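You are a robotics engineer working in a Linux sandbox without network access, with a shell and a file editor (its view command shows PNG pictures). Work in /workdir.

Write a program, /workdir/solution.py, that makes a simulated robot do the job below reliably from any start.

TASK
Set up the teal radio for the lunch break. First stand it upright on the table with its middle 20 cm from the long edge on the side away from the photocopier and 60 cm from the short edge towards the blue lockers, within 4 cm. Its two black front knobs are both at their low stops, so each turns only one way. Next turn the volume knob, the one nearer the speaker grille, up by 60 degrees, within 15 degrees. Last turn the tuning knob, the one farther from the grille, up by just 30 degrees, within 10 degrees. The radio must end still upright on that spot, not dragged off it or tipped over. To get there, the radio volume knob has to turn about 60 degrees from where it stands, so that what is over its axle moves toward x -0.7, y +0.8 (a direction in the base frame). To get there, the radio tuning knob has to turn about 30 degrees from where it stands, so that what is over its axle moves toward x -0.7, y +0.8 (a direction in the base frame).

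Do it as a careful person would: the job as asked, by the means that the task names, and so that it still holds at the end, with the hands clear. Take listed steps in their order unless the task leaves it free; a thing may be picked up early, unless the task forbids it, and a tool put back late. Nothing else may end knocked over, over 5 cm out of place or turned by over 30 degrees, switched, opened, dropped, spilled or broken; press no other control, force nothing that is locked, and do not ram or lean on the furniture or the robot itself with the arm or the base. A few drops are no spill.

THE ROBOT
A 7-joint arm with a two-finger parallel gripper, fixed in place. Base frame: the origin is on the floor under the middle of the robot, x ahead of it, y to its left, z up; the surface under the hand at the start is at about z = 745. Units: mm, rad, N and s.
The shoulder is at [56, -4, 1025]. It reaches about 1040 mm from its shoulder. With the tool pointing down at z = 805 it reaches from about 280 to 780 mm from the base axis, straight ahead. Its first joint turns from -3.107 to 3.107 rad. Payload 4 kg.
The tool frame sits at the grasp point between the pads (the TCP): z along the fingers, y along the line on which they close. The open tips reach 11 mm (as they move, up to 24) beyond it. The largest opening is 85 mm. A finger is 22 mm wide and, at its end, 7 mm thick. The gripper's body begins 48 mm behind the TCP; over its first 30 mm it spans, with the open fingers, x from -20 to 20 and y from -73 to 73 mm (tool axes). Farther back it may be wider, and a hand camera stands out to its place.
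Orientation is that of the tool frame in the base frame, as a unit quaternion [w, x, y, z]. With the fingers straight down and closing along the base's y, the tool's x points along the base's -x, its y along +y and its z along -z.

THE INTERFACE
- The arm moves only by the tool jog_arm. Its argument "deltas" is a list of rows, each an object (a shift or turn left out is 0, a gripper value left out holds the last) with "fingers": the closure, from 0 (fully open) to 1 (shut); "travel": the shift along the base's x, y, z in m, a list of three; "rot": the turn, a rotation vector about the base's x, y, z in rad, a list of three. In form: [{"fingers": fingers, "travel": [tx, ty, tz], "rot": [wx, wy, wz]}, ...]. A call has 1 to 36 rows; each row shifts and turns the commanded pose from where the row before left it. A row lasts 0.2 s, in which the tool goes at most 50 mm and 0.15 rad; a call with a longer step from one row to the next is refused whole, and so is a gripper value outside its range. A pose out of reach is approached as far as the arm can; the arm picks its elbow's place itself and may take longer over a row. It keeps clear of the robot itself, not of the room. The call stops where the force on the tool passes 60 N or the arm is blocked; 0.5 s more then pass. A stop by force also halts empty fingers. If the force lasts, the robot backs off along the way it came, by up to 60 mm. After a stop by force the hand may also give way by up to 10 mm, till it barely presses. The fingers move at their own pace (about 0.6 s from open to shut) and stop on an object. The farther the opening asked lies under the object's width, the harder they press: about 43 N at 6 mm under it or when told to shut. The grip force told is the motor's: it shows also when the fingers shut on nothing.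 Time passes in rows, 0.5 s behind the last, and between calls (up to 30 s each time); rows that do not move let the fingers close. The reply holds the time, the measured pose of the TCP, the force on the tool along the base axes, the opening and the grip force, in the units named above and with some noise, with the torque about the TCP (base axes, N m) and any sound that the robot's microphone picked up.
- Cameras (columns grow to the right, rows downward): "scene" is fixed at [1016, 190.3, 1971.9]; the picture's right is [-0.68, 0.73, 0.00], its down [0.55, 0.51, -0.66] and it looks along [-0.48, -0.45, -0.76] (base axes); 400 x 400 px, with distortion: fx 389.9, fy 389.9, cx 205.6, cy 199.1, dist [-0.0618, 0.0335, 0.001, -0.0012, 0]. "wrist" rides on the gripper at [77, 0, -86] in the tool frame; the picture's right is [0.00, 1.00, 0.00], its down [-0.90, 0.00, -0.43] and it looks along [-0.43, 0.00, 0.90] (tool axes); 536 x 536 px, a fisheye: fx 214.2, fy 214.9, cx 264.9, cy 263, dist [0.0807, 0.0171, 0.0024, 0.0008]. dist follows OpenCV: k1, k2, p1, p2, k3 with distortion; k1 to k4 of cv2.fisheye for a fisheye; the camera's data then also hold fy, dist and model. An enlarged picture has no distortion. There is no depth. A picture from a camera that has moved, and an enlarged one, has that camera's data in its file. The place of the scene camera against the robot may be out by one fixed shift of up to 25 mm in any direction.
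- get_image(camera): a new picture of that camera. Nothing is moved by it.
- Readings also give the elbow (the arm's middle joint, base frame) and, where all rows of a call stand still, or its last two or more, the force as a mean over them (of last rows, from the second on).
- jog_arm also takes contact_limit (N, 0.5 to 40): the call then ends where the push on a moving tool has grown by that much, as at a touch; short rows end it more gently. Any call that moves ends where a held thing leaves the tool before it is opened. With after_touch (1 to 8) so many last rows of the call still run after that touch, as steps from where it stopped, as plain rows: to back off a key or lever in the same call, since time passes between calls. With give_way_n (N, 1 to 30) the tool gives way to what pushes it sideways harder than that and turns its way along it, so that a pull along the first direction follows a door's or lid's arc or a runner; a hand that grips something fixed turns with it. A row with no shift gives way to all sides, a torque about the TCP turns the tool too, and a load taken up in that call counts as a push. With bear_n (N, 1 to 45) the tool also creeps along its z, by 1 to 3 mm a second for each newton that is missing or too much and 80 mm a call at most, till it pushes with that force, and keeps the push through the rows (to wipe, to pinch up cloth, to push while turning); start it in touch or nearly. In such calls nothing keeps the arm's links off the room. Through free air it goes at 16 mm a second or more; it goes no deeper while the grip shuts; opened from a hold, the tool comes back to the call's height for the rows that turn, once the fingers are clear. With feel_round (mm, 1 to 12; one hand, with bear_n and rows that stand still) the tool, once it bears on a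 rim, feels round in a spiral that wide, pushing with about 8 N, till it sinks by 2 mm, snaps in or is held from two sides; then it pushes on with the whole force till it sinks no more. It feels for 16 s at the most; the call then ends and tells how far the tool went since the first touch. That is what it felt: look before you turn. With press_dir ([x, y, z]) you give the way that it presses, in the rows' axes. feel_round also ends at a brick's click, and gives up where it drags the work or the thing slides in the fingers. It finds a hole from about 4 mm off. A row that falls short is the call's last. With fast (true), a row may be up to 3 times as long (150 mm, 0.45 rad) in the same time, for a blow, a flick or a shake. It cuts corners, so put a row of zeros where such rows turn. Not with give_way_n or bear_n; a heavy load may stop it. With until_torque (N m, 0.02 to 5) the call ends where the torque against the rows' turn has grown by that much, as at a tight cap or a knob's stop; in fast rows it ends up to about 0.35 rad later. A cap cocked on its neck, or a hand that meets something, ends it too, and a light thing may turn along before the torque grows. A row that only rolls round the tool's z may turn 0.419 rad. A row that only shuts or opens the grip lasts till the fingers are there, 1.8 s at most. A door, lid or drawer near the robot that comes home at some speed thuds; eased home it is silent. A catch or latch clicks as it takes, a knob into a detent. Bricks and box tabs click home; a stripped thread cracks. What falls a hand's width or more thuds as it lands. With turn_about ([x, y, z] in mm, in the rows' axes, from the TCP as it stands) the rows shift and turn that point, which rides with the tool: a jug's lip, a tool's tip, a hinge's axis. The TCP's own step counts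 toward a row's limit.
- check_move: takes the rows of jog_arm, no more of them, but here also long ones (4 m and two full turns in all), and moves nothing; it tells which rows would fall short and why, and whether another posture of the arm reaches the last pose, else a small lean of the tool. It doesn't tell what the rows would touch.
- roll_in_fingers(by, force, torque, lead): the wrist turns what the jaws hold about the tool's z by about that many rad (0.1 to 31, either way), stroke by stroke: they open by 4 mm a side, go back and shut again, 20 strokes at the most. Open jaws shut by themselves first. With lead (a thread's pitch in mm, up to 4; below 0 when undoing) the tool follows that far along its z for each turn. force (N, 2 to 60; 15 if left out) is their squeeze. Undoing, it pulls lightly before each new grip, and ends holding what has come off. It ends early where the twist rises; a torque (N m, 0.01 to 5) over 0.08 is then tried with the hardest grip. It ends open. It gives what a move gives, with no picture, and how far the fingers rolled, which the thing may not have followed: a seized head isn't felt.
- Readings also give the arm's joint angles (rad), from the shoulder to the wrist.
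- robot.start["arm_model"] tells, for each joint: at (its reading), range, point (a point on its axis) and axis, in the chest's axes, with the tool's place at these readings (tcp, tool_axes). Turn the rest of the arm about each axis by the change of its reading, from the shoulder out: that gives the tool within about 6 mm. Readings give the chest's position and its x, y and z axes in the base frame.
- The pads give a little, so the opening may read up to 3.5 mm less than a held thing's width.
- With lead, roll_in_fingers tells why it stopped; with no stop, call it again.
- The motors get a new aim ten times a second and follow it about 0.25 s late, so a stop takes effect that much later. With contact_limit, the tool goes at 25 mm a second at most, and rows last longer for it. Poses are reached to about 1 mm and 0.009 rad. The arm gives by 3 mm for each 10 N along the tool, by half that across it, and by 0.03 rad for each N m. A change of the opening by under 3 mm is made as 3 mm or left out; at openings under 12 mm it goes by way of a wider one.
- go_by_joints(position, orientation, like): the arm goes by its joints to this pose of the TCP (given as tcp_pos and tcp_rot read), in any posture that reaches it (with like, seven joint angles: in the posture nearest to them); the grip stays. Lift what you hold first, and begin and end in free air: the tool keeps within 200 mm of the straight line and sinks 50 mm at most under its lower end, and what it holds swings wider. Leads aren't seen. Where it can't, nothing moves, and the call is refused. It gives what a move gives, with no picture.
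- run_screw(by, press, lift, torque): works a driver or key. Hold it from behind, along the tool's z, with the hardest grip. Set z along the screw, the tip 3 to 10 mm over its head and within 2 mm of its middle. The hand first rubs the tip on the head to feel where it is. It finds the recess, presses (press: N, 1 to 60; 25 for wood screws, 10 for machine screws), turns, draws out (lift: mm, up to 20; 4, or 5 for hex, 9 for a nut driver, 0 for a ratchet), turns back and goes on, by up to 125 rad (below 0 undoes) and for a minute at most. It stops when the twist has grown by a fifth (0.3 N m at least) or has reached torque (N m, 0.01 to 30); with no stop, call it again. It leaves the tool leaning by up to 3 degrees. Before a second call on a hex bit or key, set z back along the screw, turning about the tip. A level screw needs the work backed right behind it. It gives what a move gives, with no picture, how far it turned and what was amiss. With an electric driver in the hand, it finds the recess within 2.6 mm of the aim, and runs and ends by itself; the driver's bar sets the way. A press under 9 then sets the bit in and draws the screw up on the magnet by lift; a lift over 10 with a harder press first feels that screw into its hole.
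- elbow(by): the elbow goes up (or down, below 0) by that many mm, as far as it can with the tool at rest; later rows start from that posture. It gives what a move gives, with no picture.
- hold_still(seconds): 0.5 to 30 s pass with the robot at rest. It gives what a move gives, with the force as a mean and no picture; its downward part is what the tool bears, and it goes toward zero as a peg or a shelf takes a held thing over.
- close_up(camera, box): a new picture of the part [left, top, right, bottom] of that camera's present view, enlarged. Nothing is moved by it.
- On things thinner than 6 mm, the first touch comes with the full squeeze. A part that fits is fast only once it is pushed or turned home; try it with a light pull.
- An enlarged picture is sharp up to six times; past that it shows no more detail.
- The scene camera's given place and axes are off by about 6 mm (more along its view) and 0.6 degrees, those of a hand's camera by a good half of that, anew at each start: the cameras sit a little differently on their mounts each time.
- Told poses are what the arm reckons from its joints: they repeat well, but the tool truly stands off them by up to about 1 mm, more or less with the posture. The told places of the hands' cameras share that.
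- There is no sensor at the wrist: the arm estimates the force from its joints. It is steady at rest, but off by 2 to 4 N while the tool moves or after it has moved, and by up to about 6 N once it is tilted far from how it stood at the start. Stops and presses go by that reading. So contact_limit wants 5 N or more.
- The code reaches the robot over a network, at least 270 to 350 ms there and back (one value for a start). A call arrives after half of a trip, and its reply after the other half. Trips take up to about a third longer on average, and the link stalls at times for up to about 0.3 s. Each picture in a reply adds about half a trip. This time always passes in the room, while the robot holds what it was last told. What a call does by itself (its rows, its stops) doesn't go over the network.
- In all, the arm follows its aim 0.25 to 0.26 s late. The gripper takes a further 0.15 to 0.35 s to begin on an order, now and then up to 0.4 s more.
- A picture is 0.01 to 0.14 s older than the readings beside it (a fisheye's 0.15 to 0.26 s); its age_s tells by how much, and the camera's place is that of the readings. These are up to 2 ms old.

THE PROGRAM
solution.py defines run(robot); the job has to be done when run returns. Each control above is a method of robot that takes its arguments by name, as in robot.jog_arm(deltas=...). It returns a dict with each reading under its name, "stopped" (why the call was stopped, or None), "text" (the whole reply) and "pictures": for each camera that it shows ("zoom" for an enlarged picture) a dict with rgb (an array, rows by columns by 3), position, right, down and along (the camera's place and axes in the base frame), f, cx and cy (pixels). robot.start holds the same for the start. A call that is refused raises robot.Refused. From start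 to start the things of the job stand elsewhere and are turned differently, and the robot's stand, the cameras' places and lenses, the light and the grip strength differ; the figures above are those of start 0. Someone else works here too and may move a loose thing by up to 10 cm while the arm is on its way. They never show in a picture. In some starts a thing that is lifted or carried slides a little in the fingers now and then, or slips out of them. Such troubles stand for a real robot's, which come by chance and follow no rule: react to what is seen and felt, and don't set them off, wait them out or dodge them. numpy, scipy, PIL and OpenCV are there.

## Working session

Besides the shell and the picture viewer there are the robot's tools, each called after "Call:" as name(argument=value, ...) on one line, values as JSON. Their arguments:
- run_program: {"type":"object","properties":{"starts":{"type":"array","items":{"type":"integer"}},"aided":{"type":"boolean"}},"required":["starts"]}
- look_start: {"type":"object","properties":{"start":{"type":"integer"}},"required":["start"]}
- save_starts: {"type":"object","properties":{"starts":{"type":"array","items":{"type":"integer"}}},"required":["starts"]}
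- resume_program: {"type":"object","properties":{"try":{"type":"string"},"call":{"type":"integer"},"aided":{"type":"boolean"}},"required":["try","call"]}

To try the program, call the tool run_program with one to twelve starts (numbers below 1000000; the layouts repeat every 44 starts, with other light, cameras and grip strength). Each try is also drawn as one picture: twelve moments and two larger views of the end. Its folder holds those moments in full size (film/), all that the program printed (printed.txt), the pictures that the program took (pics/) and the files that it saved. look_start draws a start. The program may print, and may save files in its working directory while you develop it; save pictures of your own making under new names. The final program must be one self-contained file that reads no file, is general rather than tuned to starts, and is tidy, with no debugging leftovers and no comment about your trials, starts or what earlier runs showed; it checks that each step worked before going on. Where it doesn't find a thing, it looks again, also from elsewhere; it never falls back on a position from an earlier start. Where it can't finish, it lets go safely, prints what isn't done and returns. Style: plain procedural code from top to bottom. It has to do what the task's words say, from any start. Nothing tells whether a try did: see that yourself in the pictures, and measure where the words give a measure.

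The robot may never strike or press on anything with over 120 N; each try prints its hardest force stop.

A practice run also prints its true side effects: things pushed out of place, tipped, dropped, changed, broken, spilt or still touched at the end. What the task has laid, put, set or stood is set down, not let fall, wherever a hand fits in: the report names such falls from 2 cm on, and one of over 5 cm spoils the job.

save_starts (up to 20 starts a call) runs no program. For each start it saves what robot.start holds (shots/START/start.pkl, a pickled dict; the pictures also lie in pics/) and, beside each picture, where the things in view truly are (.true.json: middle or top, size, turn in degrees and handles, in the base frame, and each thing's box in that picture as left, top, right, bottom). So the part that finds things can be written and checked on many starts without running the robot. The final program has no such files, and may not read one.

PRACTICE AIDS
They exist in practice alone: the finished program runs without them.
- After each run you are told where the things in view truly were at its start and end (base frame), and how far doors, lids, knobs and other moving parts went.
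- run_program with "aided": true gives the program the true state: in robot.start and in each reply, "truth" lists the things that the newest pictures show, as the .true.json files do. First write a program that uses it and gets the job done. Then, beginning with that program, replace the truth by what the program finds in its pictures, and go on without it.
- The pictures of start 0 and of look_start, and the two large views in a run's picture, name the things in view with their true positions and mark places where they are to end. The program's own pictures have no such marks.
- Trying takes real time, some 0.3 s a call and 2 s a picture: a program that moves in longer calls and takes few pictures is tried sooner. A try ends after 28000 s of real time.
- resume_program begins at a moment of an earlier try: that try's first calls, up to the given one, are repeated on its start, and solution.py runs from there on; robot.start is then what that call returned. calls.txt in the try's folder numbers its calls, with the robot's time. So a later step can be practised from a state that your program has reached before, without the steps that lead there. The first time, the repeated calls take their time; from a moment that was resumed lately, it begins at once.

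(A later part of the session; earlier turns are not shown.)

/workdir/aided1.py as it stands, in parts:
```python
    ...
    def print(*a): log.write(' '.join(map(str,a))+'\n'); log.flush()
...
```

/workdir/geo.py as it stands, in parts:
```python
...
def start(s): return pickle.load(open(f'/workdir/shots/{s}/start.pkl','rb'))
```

Call:
run_program(starts=[1,2,3,5,10,18,28,37,40,41], aided=true)

```text
start 1: the program ran to its end; ended at 82 s after 56 calls; force stops 0; side effects: none; picture: runs/008_start1/film.png
truly, at the start (base frame, mm): radio middle [229.0, -466.0, 841.0], turned -179.0 degrees; lunch table top [150.0, -700.0, 745.0], turned -90.0 degrees; radio volume knob middle [176.0, -416.0, 801.0], turned to 0.0 degrees (shut 0.0, open 270.0); radio tuning knob middle [129.0, -416.0, 801.0], turned to 0.0 degrees (shut 0.0, open 270.0); empty cherry can middle [-270.0, -400.0, 806.0], turned -40.0 degrees; label maker q key middle [-298.0, -475.0, 774.0], slid to -0.0 (shut 0.0, open 2.0); sugar pourer middle [50.0, -740.0, 812.0], turned -90.0 degrees; label maker w key middle [-298.0, -495.0, 774.0], slid to -0.0 (shut 0.0, open 2.0); label maker e key middle [-298.0, -515.0, 774.0], slid to -0.0 (shut 0.0, open 2.0); label maker r key middle [-298.0, -535.0, 774.0], slid to -0.0 (shut 0.0, open 2.0); label maker t key middle [-298.0, -555.0, 774.0], slid to -0.0 (shut 0.0, open 2.0); label maker a key middle [-318.0, -485.0, 774.0], slid to -0.0 (shut 0.0, open 2.0); label maker s key middle [-318.0, -505.0, 774.0], slid to -0.0 (shut 0.0, open 2.0); label maker y key middle [-298.0, -575.0, 774.0], slid to -0.0 (shut 0.0, open 2.0); label maker d key middle [-318.0, -525.0, 774.0], slid to -0.0 (shut 0.0, open 2.0); label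 maker middle [-312.0, -565.0, 776.0], turned -90.0 degrees
truly, at the end (base frame, mm): radio middle [151.0, -497.0, 841.0], turned -91.0 degrees; lunch table top [150.0, -700.0, 745.0], turned -90.0 degrees; radio volume knob middle [98.0, -548.0, 801.0], turned to 61.0 degrees (shut 0.0, open 270.0); radio tuning knob middle [97.0, -594.0, 801.0], turned to 29.3 degrees (shut 0.0, open 270.0); sugar pourer middle [50.0, -740.0, 812.0], turned -90.0 degrees; salt shaker middle [150.0, -720.0, 789.0], turned -90.0 degrees; pepper mill middle [230.0, -730.0, 835.0], turned -90.0 degrees; label maker middle [-312.0, -565.0, 776.0], turned -90.0 degrees; empty cherry can middle [-270.0, -400.0, 806.0], turned -40.0 degrees; label maker space key middle [-362.0, -565.0, 774.0], slid to -0.0 (shut 0.0, open 2.0); paper napkin middle [10.0, -940.0, 745.0], its own corners [[-83.0, -875.0, 745.0], [-55.0, -1033.0, 745.0], [103.0, -1005.0, 745.0], [75.0, -847.0, 745.0]], 100% lying open; yellow bowl middle [-250.0, -880.0, 775.0], turned -90.0 degrees
truly, parts that move: radio volume knob turns from 0 (shut) to 270 (open) degrees: 0 at the start, 0 to 61 on the way, 61 at the end; radio tuning knob turns from 0 (shut) to 270 (open) degrees: 0 at the start, 0 to 29.4 on the way, 29.3 at the end; label maker q key slides from 0 (shut) to 2 (open) mm: -0 at the start, -0 to -0 on the way, -0 at the end; label maker w key slides from 0 (shut) to 2 (open) mm: -0 at the start, -0 to -0 on the way, -0 at the end; label maker e key slides from 0 (shut) to 2 (open) mm: -0 at the start, -0 to -0 on the way, -0 at the end; label maker r key slides from 0 (shut) to 2 (open) mm: -0 at the start, -0 to -0 on the way, -0 at the end; label maker t key slides from 0 (shut) to 2 (open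) mm: -0 at the start, -0 to -0 on the way, -0 at the end; label maker a key slides from 0 (shut) to 2 (open) mm: -0 at the start, -0 to -0 on the way, -0 at the end

start 2: the program ran to its end; ended at 129 s after 90 calls; force stops 0; side effects: none; picture: runs/008_start2/film.png
truly, at the start (base frame, mm): radio middle [341.0, -405.0, 841.0], turned 14.0 degrees; radio volume knob middle [404.0, -443.0, 801.0], turned to 0.0 degrees (shut 0.0, open 270.0); radio tuning knob middle [449.0, -431.0, 801.0], turned to 0.0 degrees (shut 0.0, open 270.0); empty lime can middle [600.0, -370.0, 806.0], turned -90.0 degrees
truly, at the end (base frame, mm): radio middle [199.0, -450.0, 841.0], turned -90.0 degrees; lunch table top [200.0, -650.0, 745.0], turned -90.0 degrees; radio volume knob middle [148.0, -501.0, 801.0], turned to 60.3 degrees (shut 0.0, open 270.0); radio tuning knob middle [147.0, -548.0, 801.0], turned to 30.7 degrees (shut 0.0, open 270.0); sugar pourer middle [100.0, -690.0, 812.0], turned -90.0 degrees; salt shaker middle [200.0, -670.0, 789.0], turned -90.0 degrees; pepper mill middle [280.0, -680.0, 835.0], turned -90.0 degrees; label maker middle [-262.0, -515.0, 776.0], turned -90.0 degrees; empty cherry can middle [-220.0, -350.0, 806.0], turned -40.0 degrees; label maker space key middle [-312.0, -515.0, 774.0], slid to -0.0 (shut 0.0, open 2.0); label maker print key middle [-312.0, -585.0, 774.0], slid to -0.0 (shut 0.0, open 2.0); paper napkin middle [60.0, -890.0, 745.0], its own corners [[-33.0, -825.0, 745.0], [-5.0, -983.0, 745.0], [153.0, -955.0, 745.0], [125.0, -797.0, 745.0]], 100% lying open; label maker clear key middle [-312.0, -445.0, 774.0], slid to -0.0 (shut 0.0, open 2.0); yellow bowl middle [-200.0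, -830.0, 775.0], turned -90.0 degrees
truly, parts that move: radio volume knob turns from 0 (shut) to 270 (open) degrees: 0 at the start, 0 to 60.4 on the way, 60.3 at the end; radio tuning knob turns from 0 (shut) to 270 (open) degrees: 0 at the start, 0 to 30.7 on the way, 30.7 at the end; label maker g key slides from 0 (shut) to 2 (open) mm: -0 at the start, -0 to -0 on the way, -0 at the end; label maker h key slides from 0 (shut) to 2 (open) mm: -0 at the start, -0 to -0 on the way, -0 at the end; label maker j key slides from 0 (shut) to 2 (open) mm: -0 at the start, -0 to -0 on the way, -0 at the end; label maker z key slides from 0 (shut) to 2 (open) mm: -0 at the start, -0 to -0 on the way, -0 at the end; label maker x key slides from 0 (shut) to 2 (open) mm: -0 at the start, -0 to -0 on the way, -0 at the end; label maker c key slides from 0 (shut) to 2 (open) mm: -0 at the start, -0 to -0 on the way, -0 at the end

start 3: the program ran to its end; ended at 82 s after 56 calls; force stops 0; side effects: none; picture: runs/008_start3/film.png
truly, at the start (base frame, mm): radio middle [373.0, -391.0, 841.0], turned -126.0 degrees; lunch table top [200.0, -650.0, 745.0], turned -90.0 degrees; radio volume knob middle [301.0, -403.0, 801.0], turned to 0.0 degrees (shut 0.0, open 270.0); radio tuning knob middle [273.0, -441.0, 801.0], turned to 0.0 degrees (shut 0.0, open 270.0); sugar pourer middle [100.0, -690.0, 812.0], turned -90.0 degrees; empty cherry can middle [-220.0, -350.0, 806.0], turned -40.0 degrees; label maker e key middle [-248.0, -465.0, 774.0], slid to -0.0 (shut 0.0, open 2.0); label maker w key middle [-248.0, -445.0, 774.0], slid to -0.0 (shut 0.0, open 2.0); label maker r key middle [-248.0, -485.0, 774.0], slid to -0.0 (shut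 0.0, open 2.0); salt shaker middle [200.0, -670.0, 789.0], turned -90.0 degrees; label maker q key middle [-248.0, -425.0, 774.0], slid to -0.0 (shut 0.0, open 2.0); label maker t key middle [-248.0, -505.0, 774.0], slid to -0.0 (shut 0.0, open 2.0); label maker y key middle [-248.0, -525.0, 774.0], slid to -0.0 (shut 0.0, open 2.0); label maker u key middle [-248.0, -545.0, 774.0], slid to -0.0 (shut 0.0, open 2.0); label maker middle [-263.0, -515.0, 776.0], turned -90.0 degrees; label maker s key middle [-268.0, -455.0, 774.0], slid to -0.0 (shut 0.0, open 2.0)
truly, at the end (base frame, mm): radio middle [200.0, -451.0, 841.0], turned -90.0 degrees; lunch table top [200.0, -650.0, 745.0], turned -90.0 degrees; radio volume knob middle [148.0, -502.0, 801.0], turned to 61.4 degrees (shut 0.0, open 270.0); radio tuning knob middle [148.0, -549.0, 801.0], turned to 29.3 degrees (shut 0.0, open 270.0); sugar pourer middle [100.0, -690.0, 812.0], turned -90.0 degrees; salt shaker middle [200.0, -670.0, 789.0], turned -90.0 degrees; pepper mill middle [280.0, -680.0, 835.0], turned -90.0 degrees; label maker u key middle [-248.0, -545.0, 774.0], slid to -0.0 (shut 0.0, open 2.0); label maker i key middle [-248.0, -565.0, 774.0], slid to -0.0 (shut 0.0, open 2.0); label maker y key middle [-248.0, -525.0, 774.0], slid to -0.0 (shut 0.0, open 2.0); label maker o key middle [-248.0, -585.0, 774.0], slid to -0.0 (shut 0.0, open 2.0); label maker t key middle [-248.0, -505.0, 774.0], slid to -0.0 (shut 0.0, open 2.0); label maker p key middle [-248.0, -605.0, 774.0], slid to -0.0 (shut 0.0, open 2.0); label maker r key middle [-248.0, -485.0, 774.0], slid to -0.0 (shut 0.0, open 2.0); label maker middle [-263.0, -515.0, 776.0], turned -90.0 degrees; label maker e key middle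 [-248.0, -465.0, 774.0], slid to -0.0 (shut 0.0, open 2.0)
truly, parts that move: radio volume knob turns from 0 (shut) to 270 (open) degrees: 0 at the start, 0 to 61.4 on the way, 61.4 at the end; radio tuning knob turns from 0 (shut) to 270 (open) degrees: 0 at the start, 0 to 29.3 on the way, 29.3 at the end; label maker e key slides from 0 (shut) to 2 (open) mm: -0 at the start, -0 to -0 on the way, -0 at the end; label maker w key slides from 0 (shut) to 2 (open) mm: -0 at the start, -0 to -0 on the way, -0 at the end; label maker r key slides from 0 (shut) to 2 (open) mm: -0 at the start, -0 to -0 on the way, -0 at the end; label maker q key slides from 0 (shut) to 2 (open) mm: -0 at the start, -0 to -0 on the way, -0 at the end; label maker t key slides from 0 (shut) to 2 (open) mm: -0 at the start, -0 to -0 on the way, -0 at the end; label maker y key slides from 0 (shut) to 2 (open) mm: -0 at the start, -0 to -0 on the way, -0 at the end

start 5: the program ran to its end; ended at 122 s after 86 calls; force stops 0; side effects: none; picture: runs/008_start5/film.png
truly, at the start (base frame, mm): radio middle [157.0, -371.0, 841.0], turned 74.0 degrees; lunch table top [100.0, -650.0, 745.0], turned -90.0 degrees; radio volume knob middle [221.0, -335.0, 801.0], turned to 0.0 degrees (shut 0.0, open 270.0); radio tuning knob middle [234.0, -290.0, 801.0], turned to 0.0 degrees (shut 0.0, open 270.0); pepper mill middle [180.0, -680.0, 835.0], turned -90.0 degrees; salt shaker middle [100.0, -670.0, 789.0], turned -90.0 degrees; empty lime can middle [500.0, -370.0, 806.0], turned -90.0 degrees; sugar pourer middle [0.0, -690.0, 812.0], turned -90.0 degrees
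truly, at the end (base frame, mm): radio middle [102.0, -450.0, 841.0], turned -90.0 degrees; lunch table top [100.0, -650.0, 745.0], turned -90.0 degrees; radio volume knob middle [51.0, -501.0, 801.0], turned to 60.8 degrees (shut 0.0, open 270.0); radio tuning knob middle [50.0, -548.0, 801.0], turned to 29.1 degrees (shut 0.0, open 270.0); sugar pourer middle [0.0, -690.0, 812.0], turned -90.0 degrees; salt shaker middle [100.0, -670.0, 789.0], turned -90.0 degrees; pepper mill middle [180.0, -680.0, 835.0], turned -90.0 degrees; label maker middle [-363.0, -515.0, 776.0], turned -90.0 degrees; empty cherry can middle [-320.0, -350.0, 806.0], turned -40.0 degrees; paper napkin middle [-40.0, -890.0, 745.0], its own corners [[-133.0, -825.0, 745.0], [-105.0, -983.0, 745.0], [52.0, -955.0, 745.0], [25.0, -797.0, 745.0]], 100% lying open; yellow bowl middle [-300.0, -830.0, 775.0], turned -90.0 degrees
truly, parts that move: radio volume knob turns from 0 (shut) to 270 (open) degrees: 0 at the start, 0 to 60.8 on the way, 60.8 at the end; radio tuning knob turns from 0 (shut) to 270 (open) degrees: 0 at the start, 0 to 29.3 on the way, 29.1 at the end; label maker d key slides from 0 (shut) to 2 (open) mm: -0 at the start, -0 to -0 on the way, -0 at the end; label maker f key slides from 0 (shut) to 2 (open) mm: -0 at the start, -0 to -0 on the way, -0 at the end; label maker g key slides from 0 (shut) to 2 (open) mm: -0 at the start, -0 to -0 on the way, -0 at the end; label maker h key slides from 0 (shut) to 2 (open) mm: -0 at the start, -0 to -0 on the way, -0 at the end; label maker j key slides from 0 (shut) to 2 (open) mm: -0 at the start, -0 to -0 on the way, -0 at the end; label maker z key slides from 0 (shut) to 2 (open) mm: -0 at the start, -0 to -0 on the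 way, -0 at the end

start 10: the program ran to its end; ended at 88 s after 57 calls; force stops 0; side effects: none; picture: runs/008_start10/film.png
truly, at the start (base frame, mm): radio middle [316.0, -383.0, 841.0], turned 114.0 degrees; lunch table top [200.0, -650.0, 745.0], turned -90.0 degrees; radio volume knob middle [341.0, -314.0, 801.0], turned to 0.0 degrees (shut 0.0, open 270.0); radio tuning knob middle [322.0, -272.0, 801.0], turned to 0.0 degrees (shut 0.0, open 270.0); empty lime can middle [600.0, -370.0, 806.0], turned -90.0 degrees
truly, at the end (base frame, mm): radio middle [201.0, -449.0, 841.0], turned -90.0 degrees; lunch table top [200.0, -650.0, 745.0], turned -90.0 degrees; radio volume knob middle [149.0, -501.0, 801.0], turned to 60.5 degrees (shut 0.0, open 270.0); radio tuning knob middle [149.0, -548.0, 801.0], turned to 30.3 degrees (shut 0.0, open 270.0); sugar pourer middle [100.0, -690.0, 812.0], turned -90.0 degrees; salt shaker middle [200.0, -670.0, 789.0], turned -90.0 degrees; pepper mill middle [280.0, -680.0, 835.0], turned -90.0 degrees; label maker middle [-262.0, -515.0, 776.0], turned -90.0 degrees; empty cherry can middle [-220.0, -350.0, 806.0], turned -40.0 degrees; paper napkin middle [60.0, -890.0, 745.0], its own corners [[-33.0, -825.0, 745.0], [-5.0, -983.0, 745.0], [153.0, -955.0, 745.0], [125.0, -797.0, 745.0]], 100% lying open; yellow bowl middle [-200.0, -830.0, 775.0], turned -90.0 degrees
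truly, parts that move: radio volume knob turns from 0 (shut) to 270 (open) degrees: 0 at the start, 0 to 60.5 on the way, 60.5 at the end; radio tuning knob turns from 0 (shut) to 270 (open) degrees: 0 at the start, 0 to 30.3 on the way, 30.3 at the end; label maker a key slides from 0 (shut) to 2 (open) mm: -0 at the start, -0 to -0 on the way, -0 at the end; label maker z key slides from 0 (shut) to 2 (open) mm: -0 at the start, -0 to -0 on the way, -0 at the end; label maker x key slides from 0 (shut) to 2 (open) mm: -0 at the start, -0 to -0 on the way, -0 at the end; label maker c key slides from 0 (shut) to 2 (open) mm: -0 at the start, -0 to -0 on the way, -0 at the end; label maker v key slides from 0 (shut) to 2 (open) mm: -0 at the start, -0 to -0 on the way, -0 at the end; label maker b key slides from 0 (shut) to 2 (open) mm: -0 at the start, -0 to -0 on the way, -0 at the end

start 18: the program ran to its end; ended at 99 s after 71 calls; force stops 0; side effects: none; picture: runs/008_start18/film.png
truly, at the start (base frame, mm): radio middle [304.0, -629.0, 841.0], turned -97.0 degrees; lunch table top [100.0, -650.0, 745.0], turned -90.0 degrees; radio volume knob middle [246.0, -674.0, 801.0], turned to 0.0 degrees (shut 0.0, open 270.0); radio tuning knob middle [240.0, -720.0, 801.0], turned to 0.0 degrees (shut 0.0, open 270.0); empty lime can middle [500.0, -370.0, 806.0], turned -90.0 degrees; paper cup middle [570.0, -550.0, 790.0], turned -90.0 degrees; bread roll middle [455.0, -700.0, 772.0]; muffin middle [565.0, -705.0, 786.0], turned -90.0 degrees; bread tray middle [510.0, -700.0, 757.0], turned -90.0 degrees
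truly, at the end (base frame, mm): radio middle [98.0, -449.0, 841.0], turned -91.0 degrees; lunch table top [100.0, -650.0, 745.0], turned -90.0 degrees; radio volume knob middle [46.0, -500.0, 801.0], turned to 60.7 degrees (shut 0.0, open 270.0); radio tuning knob middle [46.0, -547.0, 801.0], turned to 29.5 degrees (shut 0.0, open 270.0); sugar pourer middle [0.0, -690.0, 812.0], turned -90.0 degrees; salt shaker middle [100.0, -670.0, 789.0], turned -90.0 degrees; pepper mill middle [180.0, -680.0, 835.0], turned -90.0 degrees; label maker u key middle [-348.0, -545.0, 774.0], slid to -0.0 (shut 0.0, open 2.0); label maker i key middle [-348.0, -565.0, 774.0], slid to -0.0 (shut 0.0, open 2.0); label maker y key middle [-348.0, -525.0, 774.0], slid to -0.0 (shut 0.0, open 2.0); label maker o key middle [-348.0, -585.0, 774.0], slid to -0.0 (shut 0.0, open 2.0); label maker t key middle [-348.0, -505.0, 774.0], slid to -0.0 (shut 0.0, open 2.0); label maker p key middle [-348.0, -605.0, 774.0], slid to -0.0 (shut 0.0, open 2.0); label maker r key middle [-348.0, -485.0, 774.0], slid to -0.0 (shut 0.0, open 2.0); label maker middle [-363.0, -515.0, 776.0], turned -90.0 degrees; label maker e key middle [-348.0, -465.0, 774.0], slid to -0.0 (shut 0.0, open 2.0)
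truly, parts that move: radio volume knob turns from 0 (shut) to 270 (open) degrees: 0 at the start, 0 to 60.8 on the way, 60.7 at the end; radio tuning knob turns from 0 (shut) to 270 (open) degrees: 0 at the start, 0 to 29.6 on the way, 29.5 at the end; label maker e key slides from 0 (shut) to 2 (open) mm: -0 at the start, -0 to -0 on the way, -0 at the end; label maker r key slides from 0 (shut) to 2 (open) mm: -0 at the start, -0 to -0 on the way, -0 at the end; label maker t key slides from 0 (shut) to 2 (open) mm: -0 at the start, -0 to -0 on the way, -0 at the end; label maker y key slides from 0 (shut) to 2 (open) mm: -0 at the start, -0 to -0 on the way, -0 at the end; label maker u key slides from 0 (shut) to 2 (open) mm: -0 at the start, -0 to -0 on the way, -0 at the end; label maker s key slides from 0 (shut) to 2 (open) mm: -0 at the start, -0 to -0 on the way, -0 at the end

start 28: the program ran to its end; ended at 85 s after 56 calls; force stops 0; side effects: none; picture: runs/008_start28/film.png
truly, at the start (base frame, mm): radio middle [353.0, -560.0, 841.0], turned -102.0 degrees; lunch table top [150.0, -600.0, 745.0], turned -90.0 degrees; radio volume knob middle [292.0, -601.0, 801.0], turned to 0.0 degrees (shut 0.0, open 270.0); radio tuning knob middle [283.0, -647.0, 801.0], turned to 0.0 degrees (shut 0.0, open 270.0); empty lime can middle [550.0, -320.0, 806.0], turned -90.0 degrees; paper cup middle [620.0, -500.0, 790.0], turned -90.0 degrees
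truly, at the end (base frame, mm): radio middle [149.0, -400.0, 841.0], turned -91.0 degrees; lunch table top [150.0, -600.0, 745.0], turned -90.0 degrees; radio volume knob middle [97.0, -451.0, 801.0], turned to 60.6 degrees (shut 0.0, open 270.0); radio tuning knob middle [96.0, -498.0, 801.0], turned to 28.4 degrees (shut 0.0, open 270.0); sugar pourer middle [50.0, -640.0, 812.0], turned -90.0 degrees; salt shaker middle [150.0, -620.0, 789.0], turned -90.0 degrees; pepper mill middle [230.0, -630.0, 835.0], turned -90.0 degrees; label maker middle [-312.0, -465.0, 776.0], turned -90.0 degrees; empty cherry can middle [-270.0, -300.0, 806.0], turned -40.0 degrees; paper napkin middle [10.0, -840.0, 745.0], its own corners [[-83.0, -775.0, 745.0], [-55.0, -933.0, 745.0], [103.0, -905.0, 745.0], [75.0, -747.0, 745.0]], 100% lying open; yellow bowl middle [-250.0, -780.0, 775.0], turned -90.0 degrees
truly, parts that move: radio volume knob turns from 0 (shut) to 270 (open) degrees: 0 at the start, 0 to 60.9 on the way, 60.6 at the end; radio tuning knob turns from 0 (shut) to 270 (open) degrees: 0 at the start, 0 to 28.5 on the way, 28.4 at the end; label maker d key slides from 0 (shut) to 2 (open) mm: -0 at the start, -0 to -0 on the way, -0 at the end; label maker f key slides from 0 (shut) to 2 (open) mm: -0 at the start, -0 to -0 on the way, -0 at the end; label maker g key slides from 0 (shut) to 2 (open) mm: -0 at the start, -0 to -0 on the way, -0 at the end; label maker h key slides from 0 (shut) to 2 (open) mm: -0 at the start, -0 to -0 on the way, -0 at the end; label maker j key slides from 0 (shut) to 2 (open) mm: -0 at the start, -0 to -0 on the way, -0 at the end; label maker z key slides from 0 (shut) to 2 (open) mm: -0 at the start, -0 to -0 on the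 way, -0 at the end

start 37: the program ran to its end; ended at 81 s after 56 calls; force stops 0; side effects: none; picture: runs/008_start37/film.png
truly, at the start (base frame, mm): radio middle [167.0, -294.0, 841.0], turned 19.0 degrees; lunch table top [100.0, -600.0, 745.0], turned -90.0 degrees; radio volume knob middle [233.0, -326.0, 801.0], turned to 0.0 degrees (shut 0.0, open 270.0); radio tuning knob middle [277.0, -311.0, 801.0], turned to 0.0 degrees (shut 0.0, open 270.0); empty lime can middle [500.0, -320.0, 806.0], turned -90.0 degrees; paper cup middle [570.0, -500.0, 790.0], turned -90.0 degrees
truly, at the end (base frame, mm): radio middle [100.0, -398.0, 841.0], turned -91.0 degrees; lunch table top [100.0, -600.0, 745.0], turned -90.0 degrees; radio volume knob middle [47.0, -450.0, 801.0], turned to 62.4 degrees (shut 0.0, open 270.0); radio tuning knob middle [46.0, -496.0, 801.0], turned to 28.4 degrees (shut 0.0, open 270.0); sugar pourer middle [0.0, -640.0, 812.0], turned -90.0 degrees; salt shaker middle [100.0, -620.0, 789.0], turned -90.0 degrees; pepper mill middle [180.0, -630.0, 835.0], turned -90.0 degrees; label maker middle [-363.0, -465.0, 776.0], turned -90.0 degrees; empty cherry can middle [-320.0, -300.0, 806.0], turned -40.0 degrees; label maker space key middle [-412.0, -465.0, 774.0], slid to -0.0 (shut 0.0, open 2.0); label maker print key middle [-412.0, -535.0, 774.0], slid to -0.0 (shut 0.0, open 2.0); paper napkin middle [-40.0, -840.0, 745.0], its own corners [[-133.0, -775.0, 745.0], [-105.0, -933.0, 745.0], [52.0, -905.0, 745.0], [25.0, -747.0, 745.0]], 100% lying open; label maker clear key middle [-412.0, -395.0, 774.0], slid to -0.0 (shut 0.0, open 2.0); yellow bowl middle [-300.0, -780.0, 775.0],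 turned -90.0 degrees
truly, parts that move: radio volume knob turns from 0 (shut) to 270 (open) degrees: 0 at the start, 0 to 62.4 on the way, 62.4 at the end; radio tuning knob turns from 0 (shut) to 270 (open) degrees: 0 at the start, 0 to 28.4 on the way, 28.4 at the end; label maker g key slides from 0 (shut) to 2 (open) mm: -0 at the start, -0 to -0 on the way, -0 at the end; label maker h key slides from 0 (shut) to 2 (open) mm: -0 at the start, -0 to -0 on the way, -0 at the end; label maker j key slides from 0 (shut) to 2 (open) mm: -0 at the start, -0 to -0 on the way, -0 at the end; label maker z key slides from 0 (shut) to 2 (open) mm: -0 at the start, -0 to -0 on the way, -0 at the end; label maker x key slides from 0 (shut) to 2 (open) mm: -0 at the start, -0 to -0 on the way, -0 at the end; label maker c key slides from 0 (shut) to 2 (open) mm: -0 at the start, -0 to -0 on the way, -0 at the end

start 40: the program ran to its end; ended at 80 s after 56 calls; force stops 0; side effects: none; picture: runs/008_start40/film.png
truly, at the start (base frame, mm): radio middle [290.0, -282.0, 841.0], turned -29.0 degrees; lunch table top [100.0, -600.0, 745.0], turned -90.0 degrees; radio volume knob middle [310.0, -352.0, 801.0], turned to 0.0 degrees (shut 0.0, open 270.0); radio tuning knob middle [351.0, -375.0, 801.0], turned to 0.0 degrees (shut 0.0, open 270.0); pepper mill middle [180.0, -630.0, 835.0], turned -90.0 degrees; salt shaker middle [100.0, -620.0, 789.0], turned -90.0 degrees; sugar pourer middle [0.0, -640.0, 812.0], turned -90.0 degrees
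truly, at the end (base frame, mm): radio middle [99.0, -399.0, 841.0], turned -90.0 degrees; lunch table top [100.0, -600.0, 745.0], turned -90.0 degrees; radio volume knob middle [47.0, -451.0, 801.0], turned to 61.0 degrees (shut 0.0, open 270.0); radio tuning knob middle [47.0, -498.0, 801.0], turned to 30.1 degrees (shut 0.0, open 270.0); sugar pourer middle [0.0, -640.0, 812.0], turned -90.0 degrees; salt shaker middle [100.0, -620.0, 789.0], turned -90.0 degrees; pepper mill middle [180.0, -630.0, 835.0], turned -90.0 degrees; label maker u key middle [-348.0, -495.0, 774.0], slid to -0.0 (shut 0.0, open 2.0); label maker i key middle [-348.0, -515.0, 774.0], slid to -0.0 (shut 0.0, open 2.0); label maker y key middle [-348.0, -475.0, 774.0], slid to -0.0 (shut 0.0, open 2.0); label maker o key middle [-348.0, -535.0, 774.0], slid to -0.0 (shut 0.0, open 2.0); label maker t key middle [-348.0, -455.0, 774.0], slid to -0.0 (shut 0.0, open 2.0); label maker p key middle [-348.0, -555.0, 774.0], slid to -0.0 (shut 0.0, open 2.0); label maker r key middle [-348.0, -435.0, 774.0], slid to -0.0 (shut 0.0, open 2.0); label maker middle [-362.0, -465.0, 776.0], turned -90.0 degrees; label maker e key middle [-348.0, -415.0, 774.0], slid to -0.0 (shut 0.0, open 2.0)
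truly, parts that move: radio volume knob turns from 0 (shut) to 270 (open) degrees: 0 at the start, 0 to 61.1 on the way, 61 at the end; radio tuning knob turns from 0 (shut) to 270 (open) degrees: 0 at the start, 0 to 30.2 on the way, 30.1 at the end; label maker w key slides from 0 (shut) to 2 (open) mm: -0 at the start, -0 to -0 on the way, -0 at the end; label maker e key slides from 0 (shut) to 2 (open) mm: -0 at the start, -0 to -0 on the way, -0 at the end; label maker q key slides from 0 (shut) to 2 (open) mm: -0 at the start, -0 to -0 on the way, -0 at the end; label maker r key slides from 0 (shut) to 2 (open) mm: -0 at the start, -0 to -0 on the way, -0 at the end; label maker t key slides from 0 (shut) to 2 (open) mm: -0 at the start, -0 to -0 on the way, -0 at the end; label maker y key slides from 0 (shut) to 2 (open) mm: -0 at the start, -0 to -0 on the way, -0 at the end

start 41: the program ran to its end; ended at 116 s after 73 calls; force stops 0; side effects: none; picture: runs/008_start41/film.png
truly, at the start (base frame, mm): radio middle [369.0, -577.0, 841.0], turned 98.0 degrees; lunch table top [150.0, -600.0, 745.0], turned -90.0 degrees; radio volume knob middle [413.0, -518.0, 801.0], turned to 0.0 degrees (shut 0.0, open 270.0); radio tuning knob middle [406.0, -472.0, 801.0], turned to 0.0 degrees (shut 0.0, open 270.0); pepper mill middle [230.0, -630.0, 835.0], turned -90.0 degrees; salt shaker middle [150.0, -620.0, 789.0], turned -90.0 degrees; empty lime can middle [550.0, -320.0, 806.0], turned -90.0 degrees; sugar pourer middle [50.0, -640.0, 812.0], turned -90.0 degrees
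truly, at the end (base frame, mm): radio middle [149.0, -399.0, 841.0], turned -90.0 degrees; lunch table top [150.0, -600.0, 745.0], turned -90.0 degrees; radio volume knob middle [98.0, -451.0, 801.0], turned to 61.1 degrees (shut 0.0, open 270.0); radio tuning knob middle [97.0, -498.0, 801.0], turned to 29.3 degrees (shut 0.0, open 270.0); sugar pourer middle [50.0, -640.0, 812.0], turned -90.0 degrees; salt shaker middle [150.0, -620.0, 789.0], turned -90.0 degrees; pepper mill middle [230.0, -630.0, 835.0], turned -90.0 degrees; label maker middle [-313.0, -465.0, 776.0], turned -90.0 degrees; empty cherry can middle [-270.0, -300.0, 806.0], turned -40.0 degrees; label maker space key middle [-362.0, -465.0, 774.0], slid to -0.0 (shut 0.0, open 2.0); label maker print key middle [-362.0, -535.0, 774.0], slid to -0.0 (shut 0.0, open 2.0); paper napkin middle [10.0, -840.0, 745.0], its own corners [[-83.0, -775.0, 745.0], [-55.0, -933.0, 745.0], [102.0, -905.0, 745.0], [75.0, -747.0, 745.0]], 100% lying open; label maker clear key middle [-362.0, -395.0, 774.0], slid to -0.0 (shut 0.0, open 2.0); yellow bowl middle [-250.0, -780.0, 775.0], turned -90.0 degrees
truly, parts that move: radio volume knob turns from 0 (shut) to 270 (open) degrees: 0 at the start, 0 to 61.1 on the way, 61.1 at the end; radio tuning knob turns from 0 (shut) to 270 (open) degrees: 0 at the start, 0 to 29.3 on the way, 29.3 at the end; label maker f key slides from 0 (shut) to 2 (open) mm: -0 at the start, -0 to -0 on the way, -0 at the end; label maker g key slides from 0 (shut) to 2 (open) mm: -0 at the start, -0 to -0 on the way, -0 at the end; label maker h key slides from 0 (shut) to 2 (open) mm: -0 at the start, -0 to -0 on the way, -0 at the end; label maker j key slides from 0 (shut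) to 2 (open) mm: -0 at the start, -0 to -0 on the way, -0 at the end; label maker z key slides from 0 (shut) to 2 (open) mm: -0 at the start, -0 to -0 on the way, -0 at the end; label maker x key slides from 0 (shut) to 2 (open) mm: -0 at the start, -0 to -0 on the way, -0 at the end
```

```bash
cd /workdir; for s in 2 5 18 41; do echo == $s; sed -n '1,/^side/p' runs/008_start$s/log.txt | sed -E 's/\[-?[0-9.]+, -?[0-9.]+, -?[0-9.]+, -?[0-9.]+, -?[0-9.]+, -?[0-9.]+, (-?[0-9.]+)\]/q7=\1/; s/stopped in row ([0-9]+): the force on the tool changed.*got/TOUCH\1/' | uniq | grep -v '^at\|^open\|^c ' | cut -c1-210; done
```

```text
== 2
   radio [341.0, -405.0, 841.0] 14.0 0
   radio [341.0, -405.0, 841.0] 14.0 0
over 16.4 [341.6, -404.5, 1050.8] q7=1.073 None F [-0.9, -1.0, 0.3] [0.14, -0.39, 0.0] 85.2 0.1 []
   radio [341.0, -405.0, 841.0] 14.0 0
grip 25.6 [341.2, -405.0, 934.1] q7=1.023 None F [-0.3, -2.6, 2.2] [0.27, -0.24, 0.18] 11.6 21.8 []
lift 27.3 [341.0, -404.9, 952.2] q7=1.037 None F [-0.7, -0.2, -10.8] [0.1, -0.1, 0.11] 11.6 21.7 []
   radio [342.0, -405.0, 859.0] 14.0 0
lane 29.4 [341.6, -452.4, 956.8] q7=1.094 None F [1.4, -2.5, 5.1] [0.27, 0.11, 0.0] 5.6 12.9 []
goal 30.9 [341.2, -452.7, 958.8] q7=1.077 stopped in row 1: the held thing left the tool; the commanded pose is now the measured one F [-0.1, 0.0, 0.1] [-0.07, -0.22, -0.15] 0.0 16.6 []
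   radio [344.0, -452.0, 841.0] 14.0 0
   radio [344.0, -452.0, 841.0] 14.0 0
over 37.9 [344.2, -451.8, 1049.9] q7=1.121 None F [-1.6, -0.3, -0.5] [-0.08, -0.36, -0.08] 85.2 0.0 []
   radio [344.0, -452.0, 841.0] 14.0 0
grip 46.7 [343.6, -452.5, 933.8] q7=1.094 None F [-0.3, -1.6, 0.6] [0.28, -0.13, 0.12] 11.6 22.0 []
lift 48.4 [344.9, -451.8, 951.3] q7=1.103 None F [0.4, -1.0, -11.9] [0.17, 0.0, 0.0] 11.6 21.6 []
   radio [345.0, -452.0, 859.0] 14.0 0
lane 50.0 [343.9, -450.8, 951.8] q7=1.098 None F [0.7, -1.4, -11.6] [0.26, -0.01, -0.01] 11.6 22.2 []
goal 52.4 [302.5, -451.5, 958.6] q7=0.675 stopped in row 6: the held thing left the tool; the commanded pose is now the measured one F [1.4, -0.9, 0.2] [0.19, 0.07, -0.06] 0.0 18.0 []
   radio [322.0, -450.0, 841.0] 2.0 0
   radio [322.0, -450.0, 841.0] 2.0 0
over 59.7 [322.0, -450.4, 1050.2] q7=0.976 None F [-1.9, 0.4, -0.1] [-0.06, -0.34, -0.05] 85.2 0.1 []
   radio [322.0, -450.0, 841.0] 2.0 0
grip 68.5 [322.2, -449.7, 933.9] q7=0.937 None F [0.1, -0.6, 1.9] [0.09, -0.06, 0.1] 11.6 21.8 []
lift 70.2 [322.0, -450.2, 951.3] q7=0.941 None F [0.3, -1.0, -11.2] [0.22, 0.05, -0.13] 11.6 21.4 []
   radio [321.0, -451.0, 859.0] 2.0 0
lane 71.8 [322.2, -450.6, 951.8] q7=0.946 None F [0.8, -1.0, -11.0] [0.18, 0.13, -0.1] 11.6 21.6 []
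goal 76.2 [200.1, -449.8, 951.5] q7=-0.241 None F [0.5, -0.7, -10.1] [0.36, 0.0, -0.11] 11.6 22.0 []
   radio [200.0, -449.0, 859.0] -90.0 0
down 78.8 [200.5, -450.2, 933.9] q7=-0.251 None F [0.0, 0.7, -2.3] [0.09, -0.14, 0.17] 11.6 22.2 []
   radio [200.0, -450.0, 841.0] -90.0 0
side 88.4 [50.0, -450.3, 1050.4] q7=1.56 None F [-0.2, -0.3, -0.8] [0.02, -0.03, 0.06] 85.2 0.0 []
== 5
   radio [157.0, -371.0, 841.0] 74.0 0
   radio [157.0, -371.0, 841.0] 74.0 0
over 16.3 [155.2, -370.2, 1051.0] q7=2.34 None F [0.6, -0.1, 1.0] [-0.03, 0.06, -0.06] 85.3 0.1 []
   radio [157.0, -371.0, 841.0] 74.0 0
grip 24.8 [156.8, -371.5, 934.0] q7=2.19 None F [0.8, -1.8, 2.9] [0.09, 0.19, 0.28] 11.7 41.6 []
lift 26.5 [157.3, -371.8, 952.1] q7=2.215 None F [0.3, -1.1, -9.6] [0.13, -0.05, -0.05] 11.7 41.9 []
   radio [158.0, -371.0, 859.0] 74.0 0
lane 28.6 [157.2, -450.4, 952.0] q7=2.253 stopped in row 4: the held thing left the tool; the commanded pose is now the measured one F [0.7, 0.0, 1.8] [0.11, 0.16, 0.04] 0.0 33.3 []
   radio [157.0, -405.0, 841.0] 75.0 0
over 35.0 [157.4, -405.4, 1049.6] q7=2.346 None F [0.1, -1.0, 1.6] [0.2, -0.16, 0.15] 85.3 0.0 []
   radio [157.0, -405.0, 841.0] 75.0 0
grip 43.5 [156.9, -405.0, 933.9] q7=2.229 None F [-1.3, -0.8, 2.8] [0.18, 0.14, 0.0] 11.7 42.2 []
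lift 45.2 [157.3, -404.8, 951.8] q7=2.251 None F [0.5, 0.0, -11.5] [-0.04, 0.03, -0.03] 11.7 41.3 []
   radio [158.0, -405.0, 859.0] 75.0 0
lane 47.2 [156.7, -450.6, 952.0] q7=2.271 stopped in row 3: the held thing left the tool; the commanded pose is now the measured one F [0.6, 0.6, 1.7] [-0.1, 0.13, 0.11] 0.0 30.4 []
   radio [152.0, -421.0, 841.0] 75.0 0
over 53.2 [151.9, -421.1, 1050.5] q7=2.368 None F [0.6, -2.2, 1.1] [0.37, 0.0, 0.07] 85.3 0.0 []
   radio [152.0, -421.0, 841.0] 75.0 0
grip 62.1 [151.7, -420.1, 933.9] q7=2.264 None F [-0.4, -0.7, 2.7] [0.12, 0.1, 0.06] 11.7 41.9 []
lift 63.8 [152.4, -421.1, 951.7] q7=2.281 None F [0.8, -0.6, -10.5] [0.13, 0.21, 0.1] 11.7 41.6 []
   radio [153.0, -422.0, 859.0] 75.0 0
lane 65.5 [152.6, -450.0, 951.1] q7=2.295 None F [1.0, 0.9, -9.8] [-0.06, 0.29, 0.03] 11.7 41.8 []
goal 72.2 [100.6, -449.6, 952.0] q7=-0.108 None F [1.6, -0.3, -8.7] [0.14, 0.25, 0.05] 11.7 41.9 []
   radio [102.0, -449.0, 859.0] -90.0 1
down 75.2 [100.9, -450.1, 934.2] q7=-0.115 TOUCH6 F [0.9, 1.0, -5.4] [-0.11, 0.01, 0.1] 11.7 42.3 []
   radio [103.0, -449.0, 841.0] -90.0 0
side 84.0 [-46.9, -448.8, 1050.5] q7=1.712 None F [2.8, 0.4, 0.7] [-0.08, 0.41, 0.05] 85.3 0.2 []
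== 18
   radio [304.0, -629.0, 841.0] -97.0 0
   radio [304.0, -629.0, 841.0] -97.0 0
over 14.2 [317.6, -592.0, 1067.5] q7=-0.529 None F [1.1, 0.5, -1.0] [-0.1, 0.13, 0.04] 85.1 0.0 []
   radio [304.0, -629.0, 841.0] -97.0 0
grip 22.9 [303.9, -628.6, 934.5] q7=-0.59 None F [0.9, -0.3, 0.1] [0.11, -0.12, -0.06] 11.5 43.8 []
lift 24.6 [303.8, -629.7, 958.1] q7=-0.572 None F [-2.1, 1.3, 4.6] [-0.07, -0.15, -0.1] 0.0 11.1 []
   radio [304.0, -628.0, 841.0] -97.0 0
lane 26.3 [303.7, -626.7, 958.7] q7=-0.581 stopped in row 1: the held thing left the tool; the commanded pose is now the measured one F [-0.8, -0.8, -0.5] [0.15, -0.07, -0.1] 0.0 34.9 []
   radio [304.0, -628.0, 841.0] -97.0 0
over 32.6 [303.0, -625.7, 1023.3] q7=-0.496 None F [-0.2, 1.0, 0.4] [-0.16, -0.1, -0.2] 85.1 0.0 []
   radio [304.0, -628.0, 841.0] -97.0 0
grip 41.1 [303.7, -628.1, 935.1] q7=-0.578 None F [0.5, 0.1, -1.4] [0.04, -0.01, 0.09] 11.5 44.1 []
lift 42.8 [305.1, -627.8, 951.1] q7=-0.567 None F [0.7, -1.4, -10.8] [0.23, 0.01, -0.22] 11.5 44.1 []
   radio [304.0, -627.0, 857.0] -97.0 0
lane 46.2 [269.8, -450.1, 951.0] q7=-0.738 None F [-0.2, -1.0, -11.4] [0.2, -0.15, 0.07] 11.5 43.5 []
goal 48.9 [99.7, -449.7, 951.5] q7=-0.265 None F [1.1, -0.6, -10.4] [0.16, 0.05, -0.07] 11.5 43.4 []
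   radio [99.0, -448.0, 857.0] -90.0 0
down 51.6 [99.6, -449.5, 935.2] q7=-0.29 TOUCH6 F [0.8, 0.8, -8.9] [-0.05, -0.03, 0.0] 11.5 43.6 []
   radio [100.0, -449.0, 841.0] -90.0 0
side 61.1 [-50.2, -449.3, 1050.5] q7=1.543 None F [0.2, -0.5, -0.7] [0.08, 0.0, -0.06] 85.1 0.1 []
== 41
   radio [369.0, -577.0, 841.0] 98.0 0
   radio [369.0, -577.0, 841.0] 98.0 0
over 15.8 [369.1, -575.9, 1050.3] q7=-0.354 None F [-2.1, 1.5, 1.8] [-0.27, -0.26, 0.02] 85.3 0.1 []
   radio [369.0, -577.0, 841.0] 98.0 0
grip 24.6 [369.0, -576.5, 933.8] q7=-0.41 None F [-2.0, 0.4, 2.7] [0.02, -0.34, 0.1] 11.5 31.7 []
lift 27.0 [369.4, -576.6, 950.9] q7=-0.408 None F [-1.4, 1.7, -9.1] [-0.33, -0.21, 0.15] 11.5 32.3 []
   radio [370.0, -578.0, 859.0] 98.0 0
lane 30.4 [320.6, -399.9, 952.4] q7=-0.543 None F [-0.9, -1.0, -9.5] [-0.01, -0.17, 0.08] 11.5 31.9 []
goal 36.7 [183.2, -401.4, 959.1] q7=1.897 stopped in row 26: the held thing left the tool; the commanded pose is now the measured one F [-0.3, 0.2, 2.1] [-0.02, -0.1, -0.03] 0.0 25.5 []
   radio [190.0, -393.0, 841.0] -140.0 0
   radio [190.0, -393.0, 841.0] -140.0 0
over 49.6 [189.2, -393.1, 1050.1] q7=-1.244 None F [-2.2, -1.0, 0.7] [0.01, -0.38, 0.09] 85.3 0.0 []
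   radio [190.0, -393.0, 841.0] -140.0 0
grip 57.9 [190.6, -393.0, 933.9] q7=-1.285 None F [-1.0, -2.1, 1.9] [0.12, -0.31, 0.15] 11.5 31.7 []
lift 59.5 [189.1, -392.5, 952.2] q7=-1.271 None F [-2.2, 0.8, -9.9] [-0.19, -0.4, 0.06] 11.5 31.4 []
   radio [189.0, -393.0, 859.0] -140.0 0
lane 61.2 [190.3, -400.3, 951.3] q7=-1.274 None F [-2.1, 0.0, -9.3] [-0.2, -0.36, 0.04] 11.5 32.2 []
goal 63.9 [149.6, -399.7, 953.4] q7=-0.375 None F [0.9, -0.6, -10.4] [0.08, 0.04, 0.02] 11.5 31.9 []
   radio [150.0, -400.0, 860.0] -90.0 0
down 66.8 [150.6, -400.0, 934.0] q7=-0.398 TOUCH6 F [-1.0, 1.4, -7.8] [-0.22, -0.19, 0.17] 11.5 31.5 []
   radio [151.0, -400.0, 841.0] -90.0 0
side 75.8 [-0.1, -400.4, 1050.4] q7=1.539 None F [-0.3, -0.4, 0.7] [0.05, -0.01, 0.01] 85.3 0.2 []
```

```bash
cd /workdir; cat > col.py <<'E'
from geo import *
import glob
def teal(rgb):
    c=cv2.GaussianBlur(rgb.astype(np.float32),(0,0),0.7); R,G,B=c[...,0],c[...,1],c[...,2]
    s=(np.minimum(G,B)-R)/(np.maximum(G,B)+12); h=(G-B)/(np.maximum(G,B)-R+1e-3+5)
    return s,h
out=[]
for s in range(0,60,2):
    d=start(s); line=f'{s}'
    for cam in ('scene','wrist'):
        T={t['name']:t for t in json.load(open(f'shots/{s}/pics/000_{cam}.true.json'))['things']}
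        S,H=teal(d['pictures'][cam]['rgb'])
        for n in ('radio','label maker'):
            if n in T and T[n].get('box'):
                l,t,r,b=T[n]['box']; m=S[t:b,l:r]>0.2
                if m.sum()>30: line+=f' | {cam[0]}{n[0]} S%.2f H %.2f %.2f %.2f'%(np.median(S[t:b,l:r][m]),*np.percentile(H[t:b,l:r][m],[5,50,95]))
    print(line)
E
python3 col.py; python3 - <<'E'
from geo import *
k=pickle.load(open('/workdir/runs/008_start41/keep.pkl','rb')); print(list(k))
ims=[k[n]['rgb'] for n in ('a','b','c','over0','low0','held0')]
cv2.imwrite('/workdir/m1.png',np.vstack([np.hstack(ims[:3]),np.hstack(ims[3:6])])[...,::-1])
ims=[k[n]['rgb'] for n in ('side','vol0','vol1','vol2','vol3','vol4z')]
cv2.imwrite('/workdir/m2.png',np.vstack([np.hstack(ims[:3]),np.hstack(ims[3:6])])[...,::-1])
E
```

```text
0 | sr S0.36 H 0.12 0.16 0.26 | wr S0.44 H 0.08 0.10 0.18
2 | sr S0.37 H -0.01 0.04 0.16
4 | sr S0.40 H 0.06 0.09 0.19 | wr S0.48 H 0.03 0.05 0.13
6 | sr S0.46 H -0.04 -0.01 0.13 | wr S0.42 H -0.04 -0.00 0.16
8 | sr S0.38 H 0.07 0.10 0.21
10 | sr S0.46 H -0.01 0.01 0.14
12 | sr S0.40 H -0.00 0.09 0.18 | sl S0.27 H -0.11 -0.06 0.06 | wr S0.42 H 0.04 0.13 0.20
14 | sr S0.35 H 0.05 0.08 0.19
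16 | sr S0.43 H -0.06 0.02 0.12 | wr S0.44 H 0.04 0.07 0.15
18 | sr S0.33 H 0.09 0.14 0.24
20 | sr S0.39 H -0.03 0.01 0.10 | wr S0.45 H -0.06 -0.02 0.08
22 | sr S0.34 H 0.05 0.10 0.20 | sl S0.27 H -0.06 -0.01 0.08 | wr S0.28 H 0.04 0.16 0.23 | wl S0.27 H -0.14 -0.09 -0.00
24 | sr S0.42 H -0.06 -0.00 0.11 | wr S0.47 H -0.09 -0.05 0.03
26 | sr S0.38 H 0.05 0.09 0.19 | wr S0.43 H 0.05 0.09 0.19
28 | sr S0.42 H 0.07 0.11 0.24
30 | sr S0.38 H -0.04 0.05 0.16
32 | sr S0.45 H -0.08 -0.04 0.07
34 | sr S0.41 H -0.00 0.09 0.18 | sl S0.28 H -0.14 -0.09 0.04 | wr S0.42 H -0.00 0.08 0.16 | wl S0.29 H -0.12 -0.08 0.03
36 | sr S0.43 H 0.03 0.05 0.16 | wr S0.39 H -0.03 0.05 0.20
38 | sr S0.44 H 0.05 0.09 0.20
40 | sr S0.41 H -0.03 0.05 0.17 | wr S0.42 H -0.00 0.03 0.16
42 | sr S0.33 H 0.11 0.16 0.27 | wr S0.41 H 0.09 0.15 0.32
44 | sr S0.44 H -0.07 -0.04 0.07 | wr S0.41 H 0.04 0.06 0.17
46 | sr S0.42 H -0.06 0.05 0.13
48 | sr S0.37 H 0.06 0.10 0.21
50 | sr S0.48 H -0.05 -0.00 0.12 | wr S0.50 H -0.01 0.01 0.11
52 | sr S0.51 H -0.11 -0.06 0.02 | wr S0.47 H 0.01 0.03 0.16
54 | sr S0.43 H 0.04 0.09 0.16
56 | sr S0.43 H -0.03 0.01 0.14 | sl S0.28 H -0.16 -0.11 -0.01 | wr S0.45 H -0.13 0.01 0.09 | wl S0.27 H -0.20 -0.18 -0.12
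58 | sr S0.48 H -0.07 -0.06 0.07 | wr S0.41 H -0.02 0.10 0.16
['start_scene', 'start_wrist', 'a', 'b', 'c', 'over0', 'low0', 'held0', 'heldb0', 'after0', 'over1', 'low1', 'held1', 'heldb1', 'after1', 'side', 'vol0', 'vol0z', 'vol1', 'vol2', 'vol3', 'vol4z', 'tun0', 'tun0z', 'tun1', 'tun2', 'tun3', 'tun4z']
```

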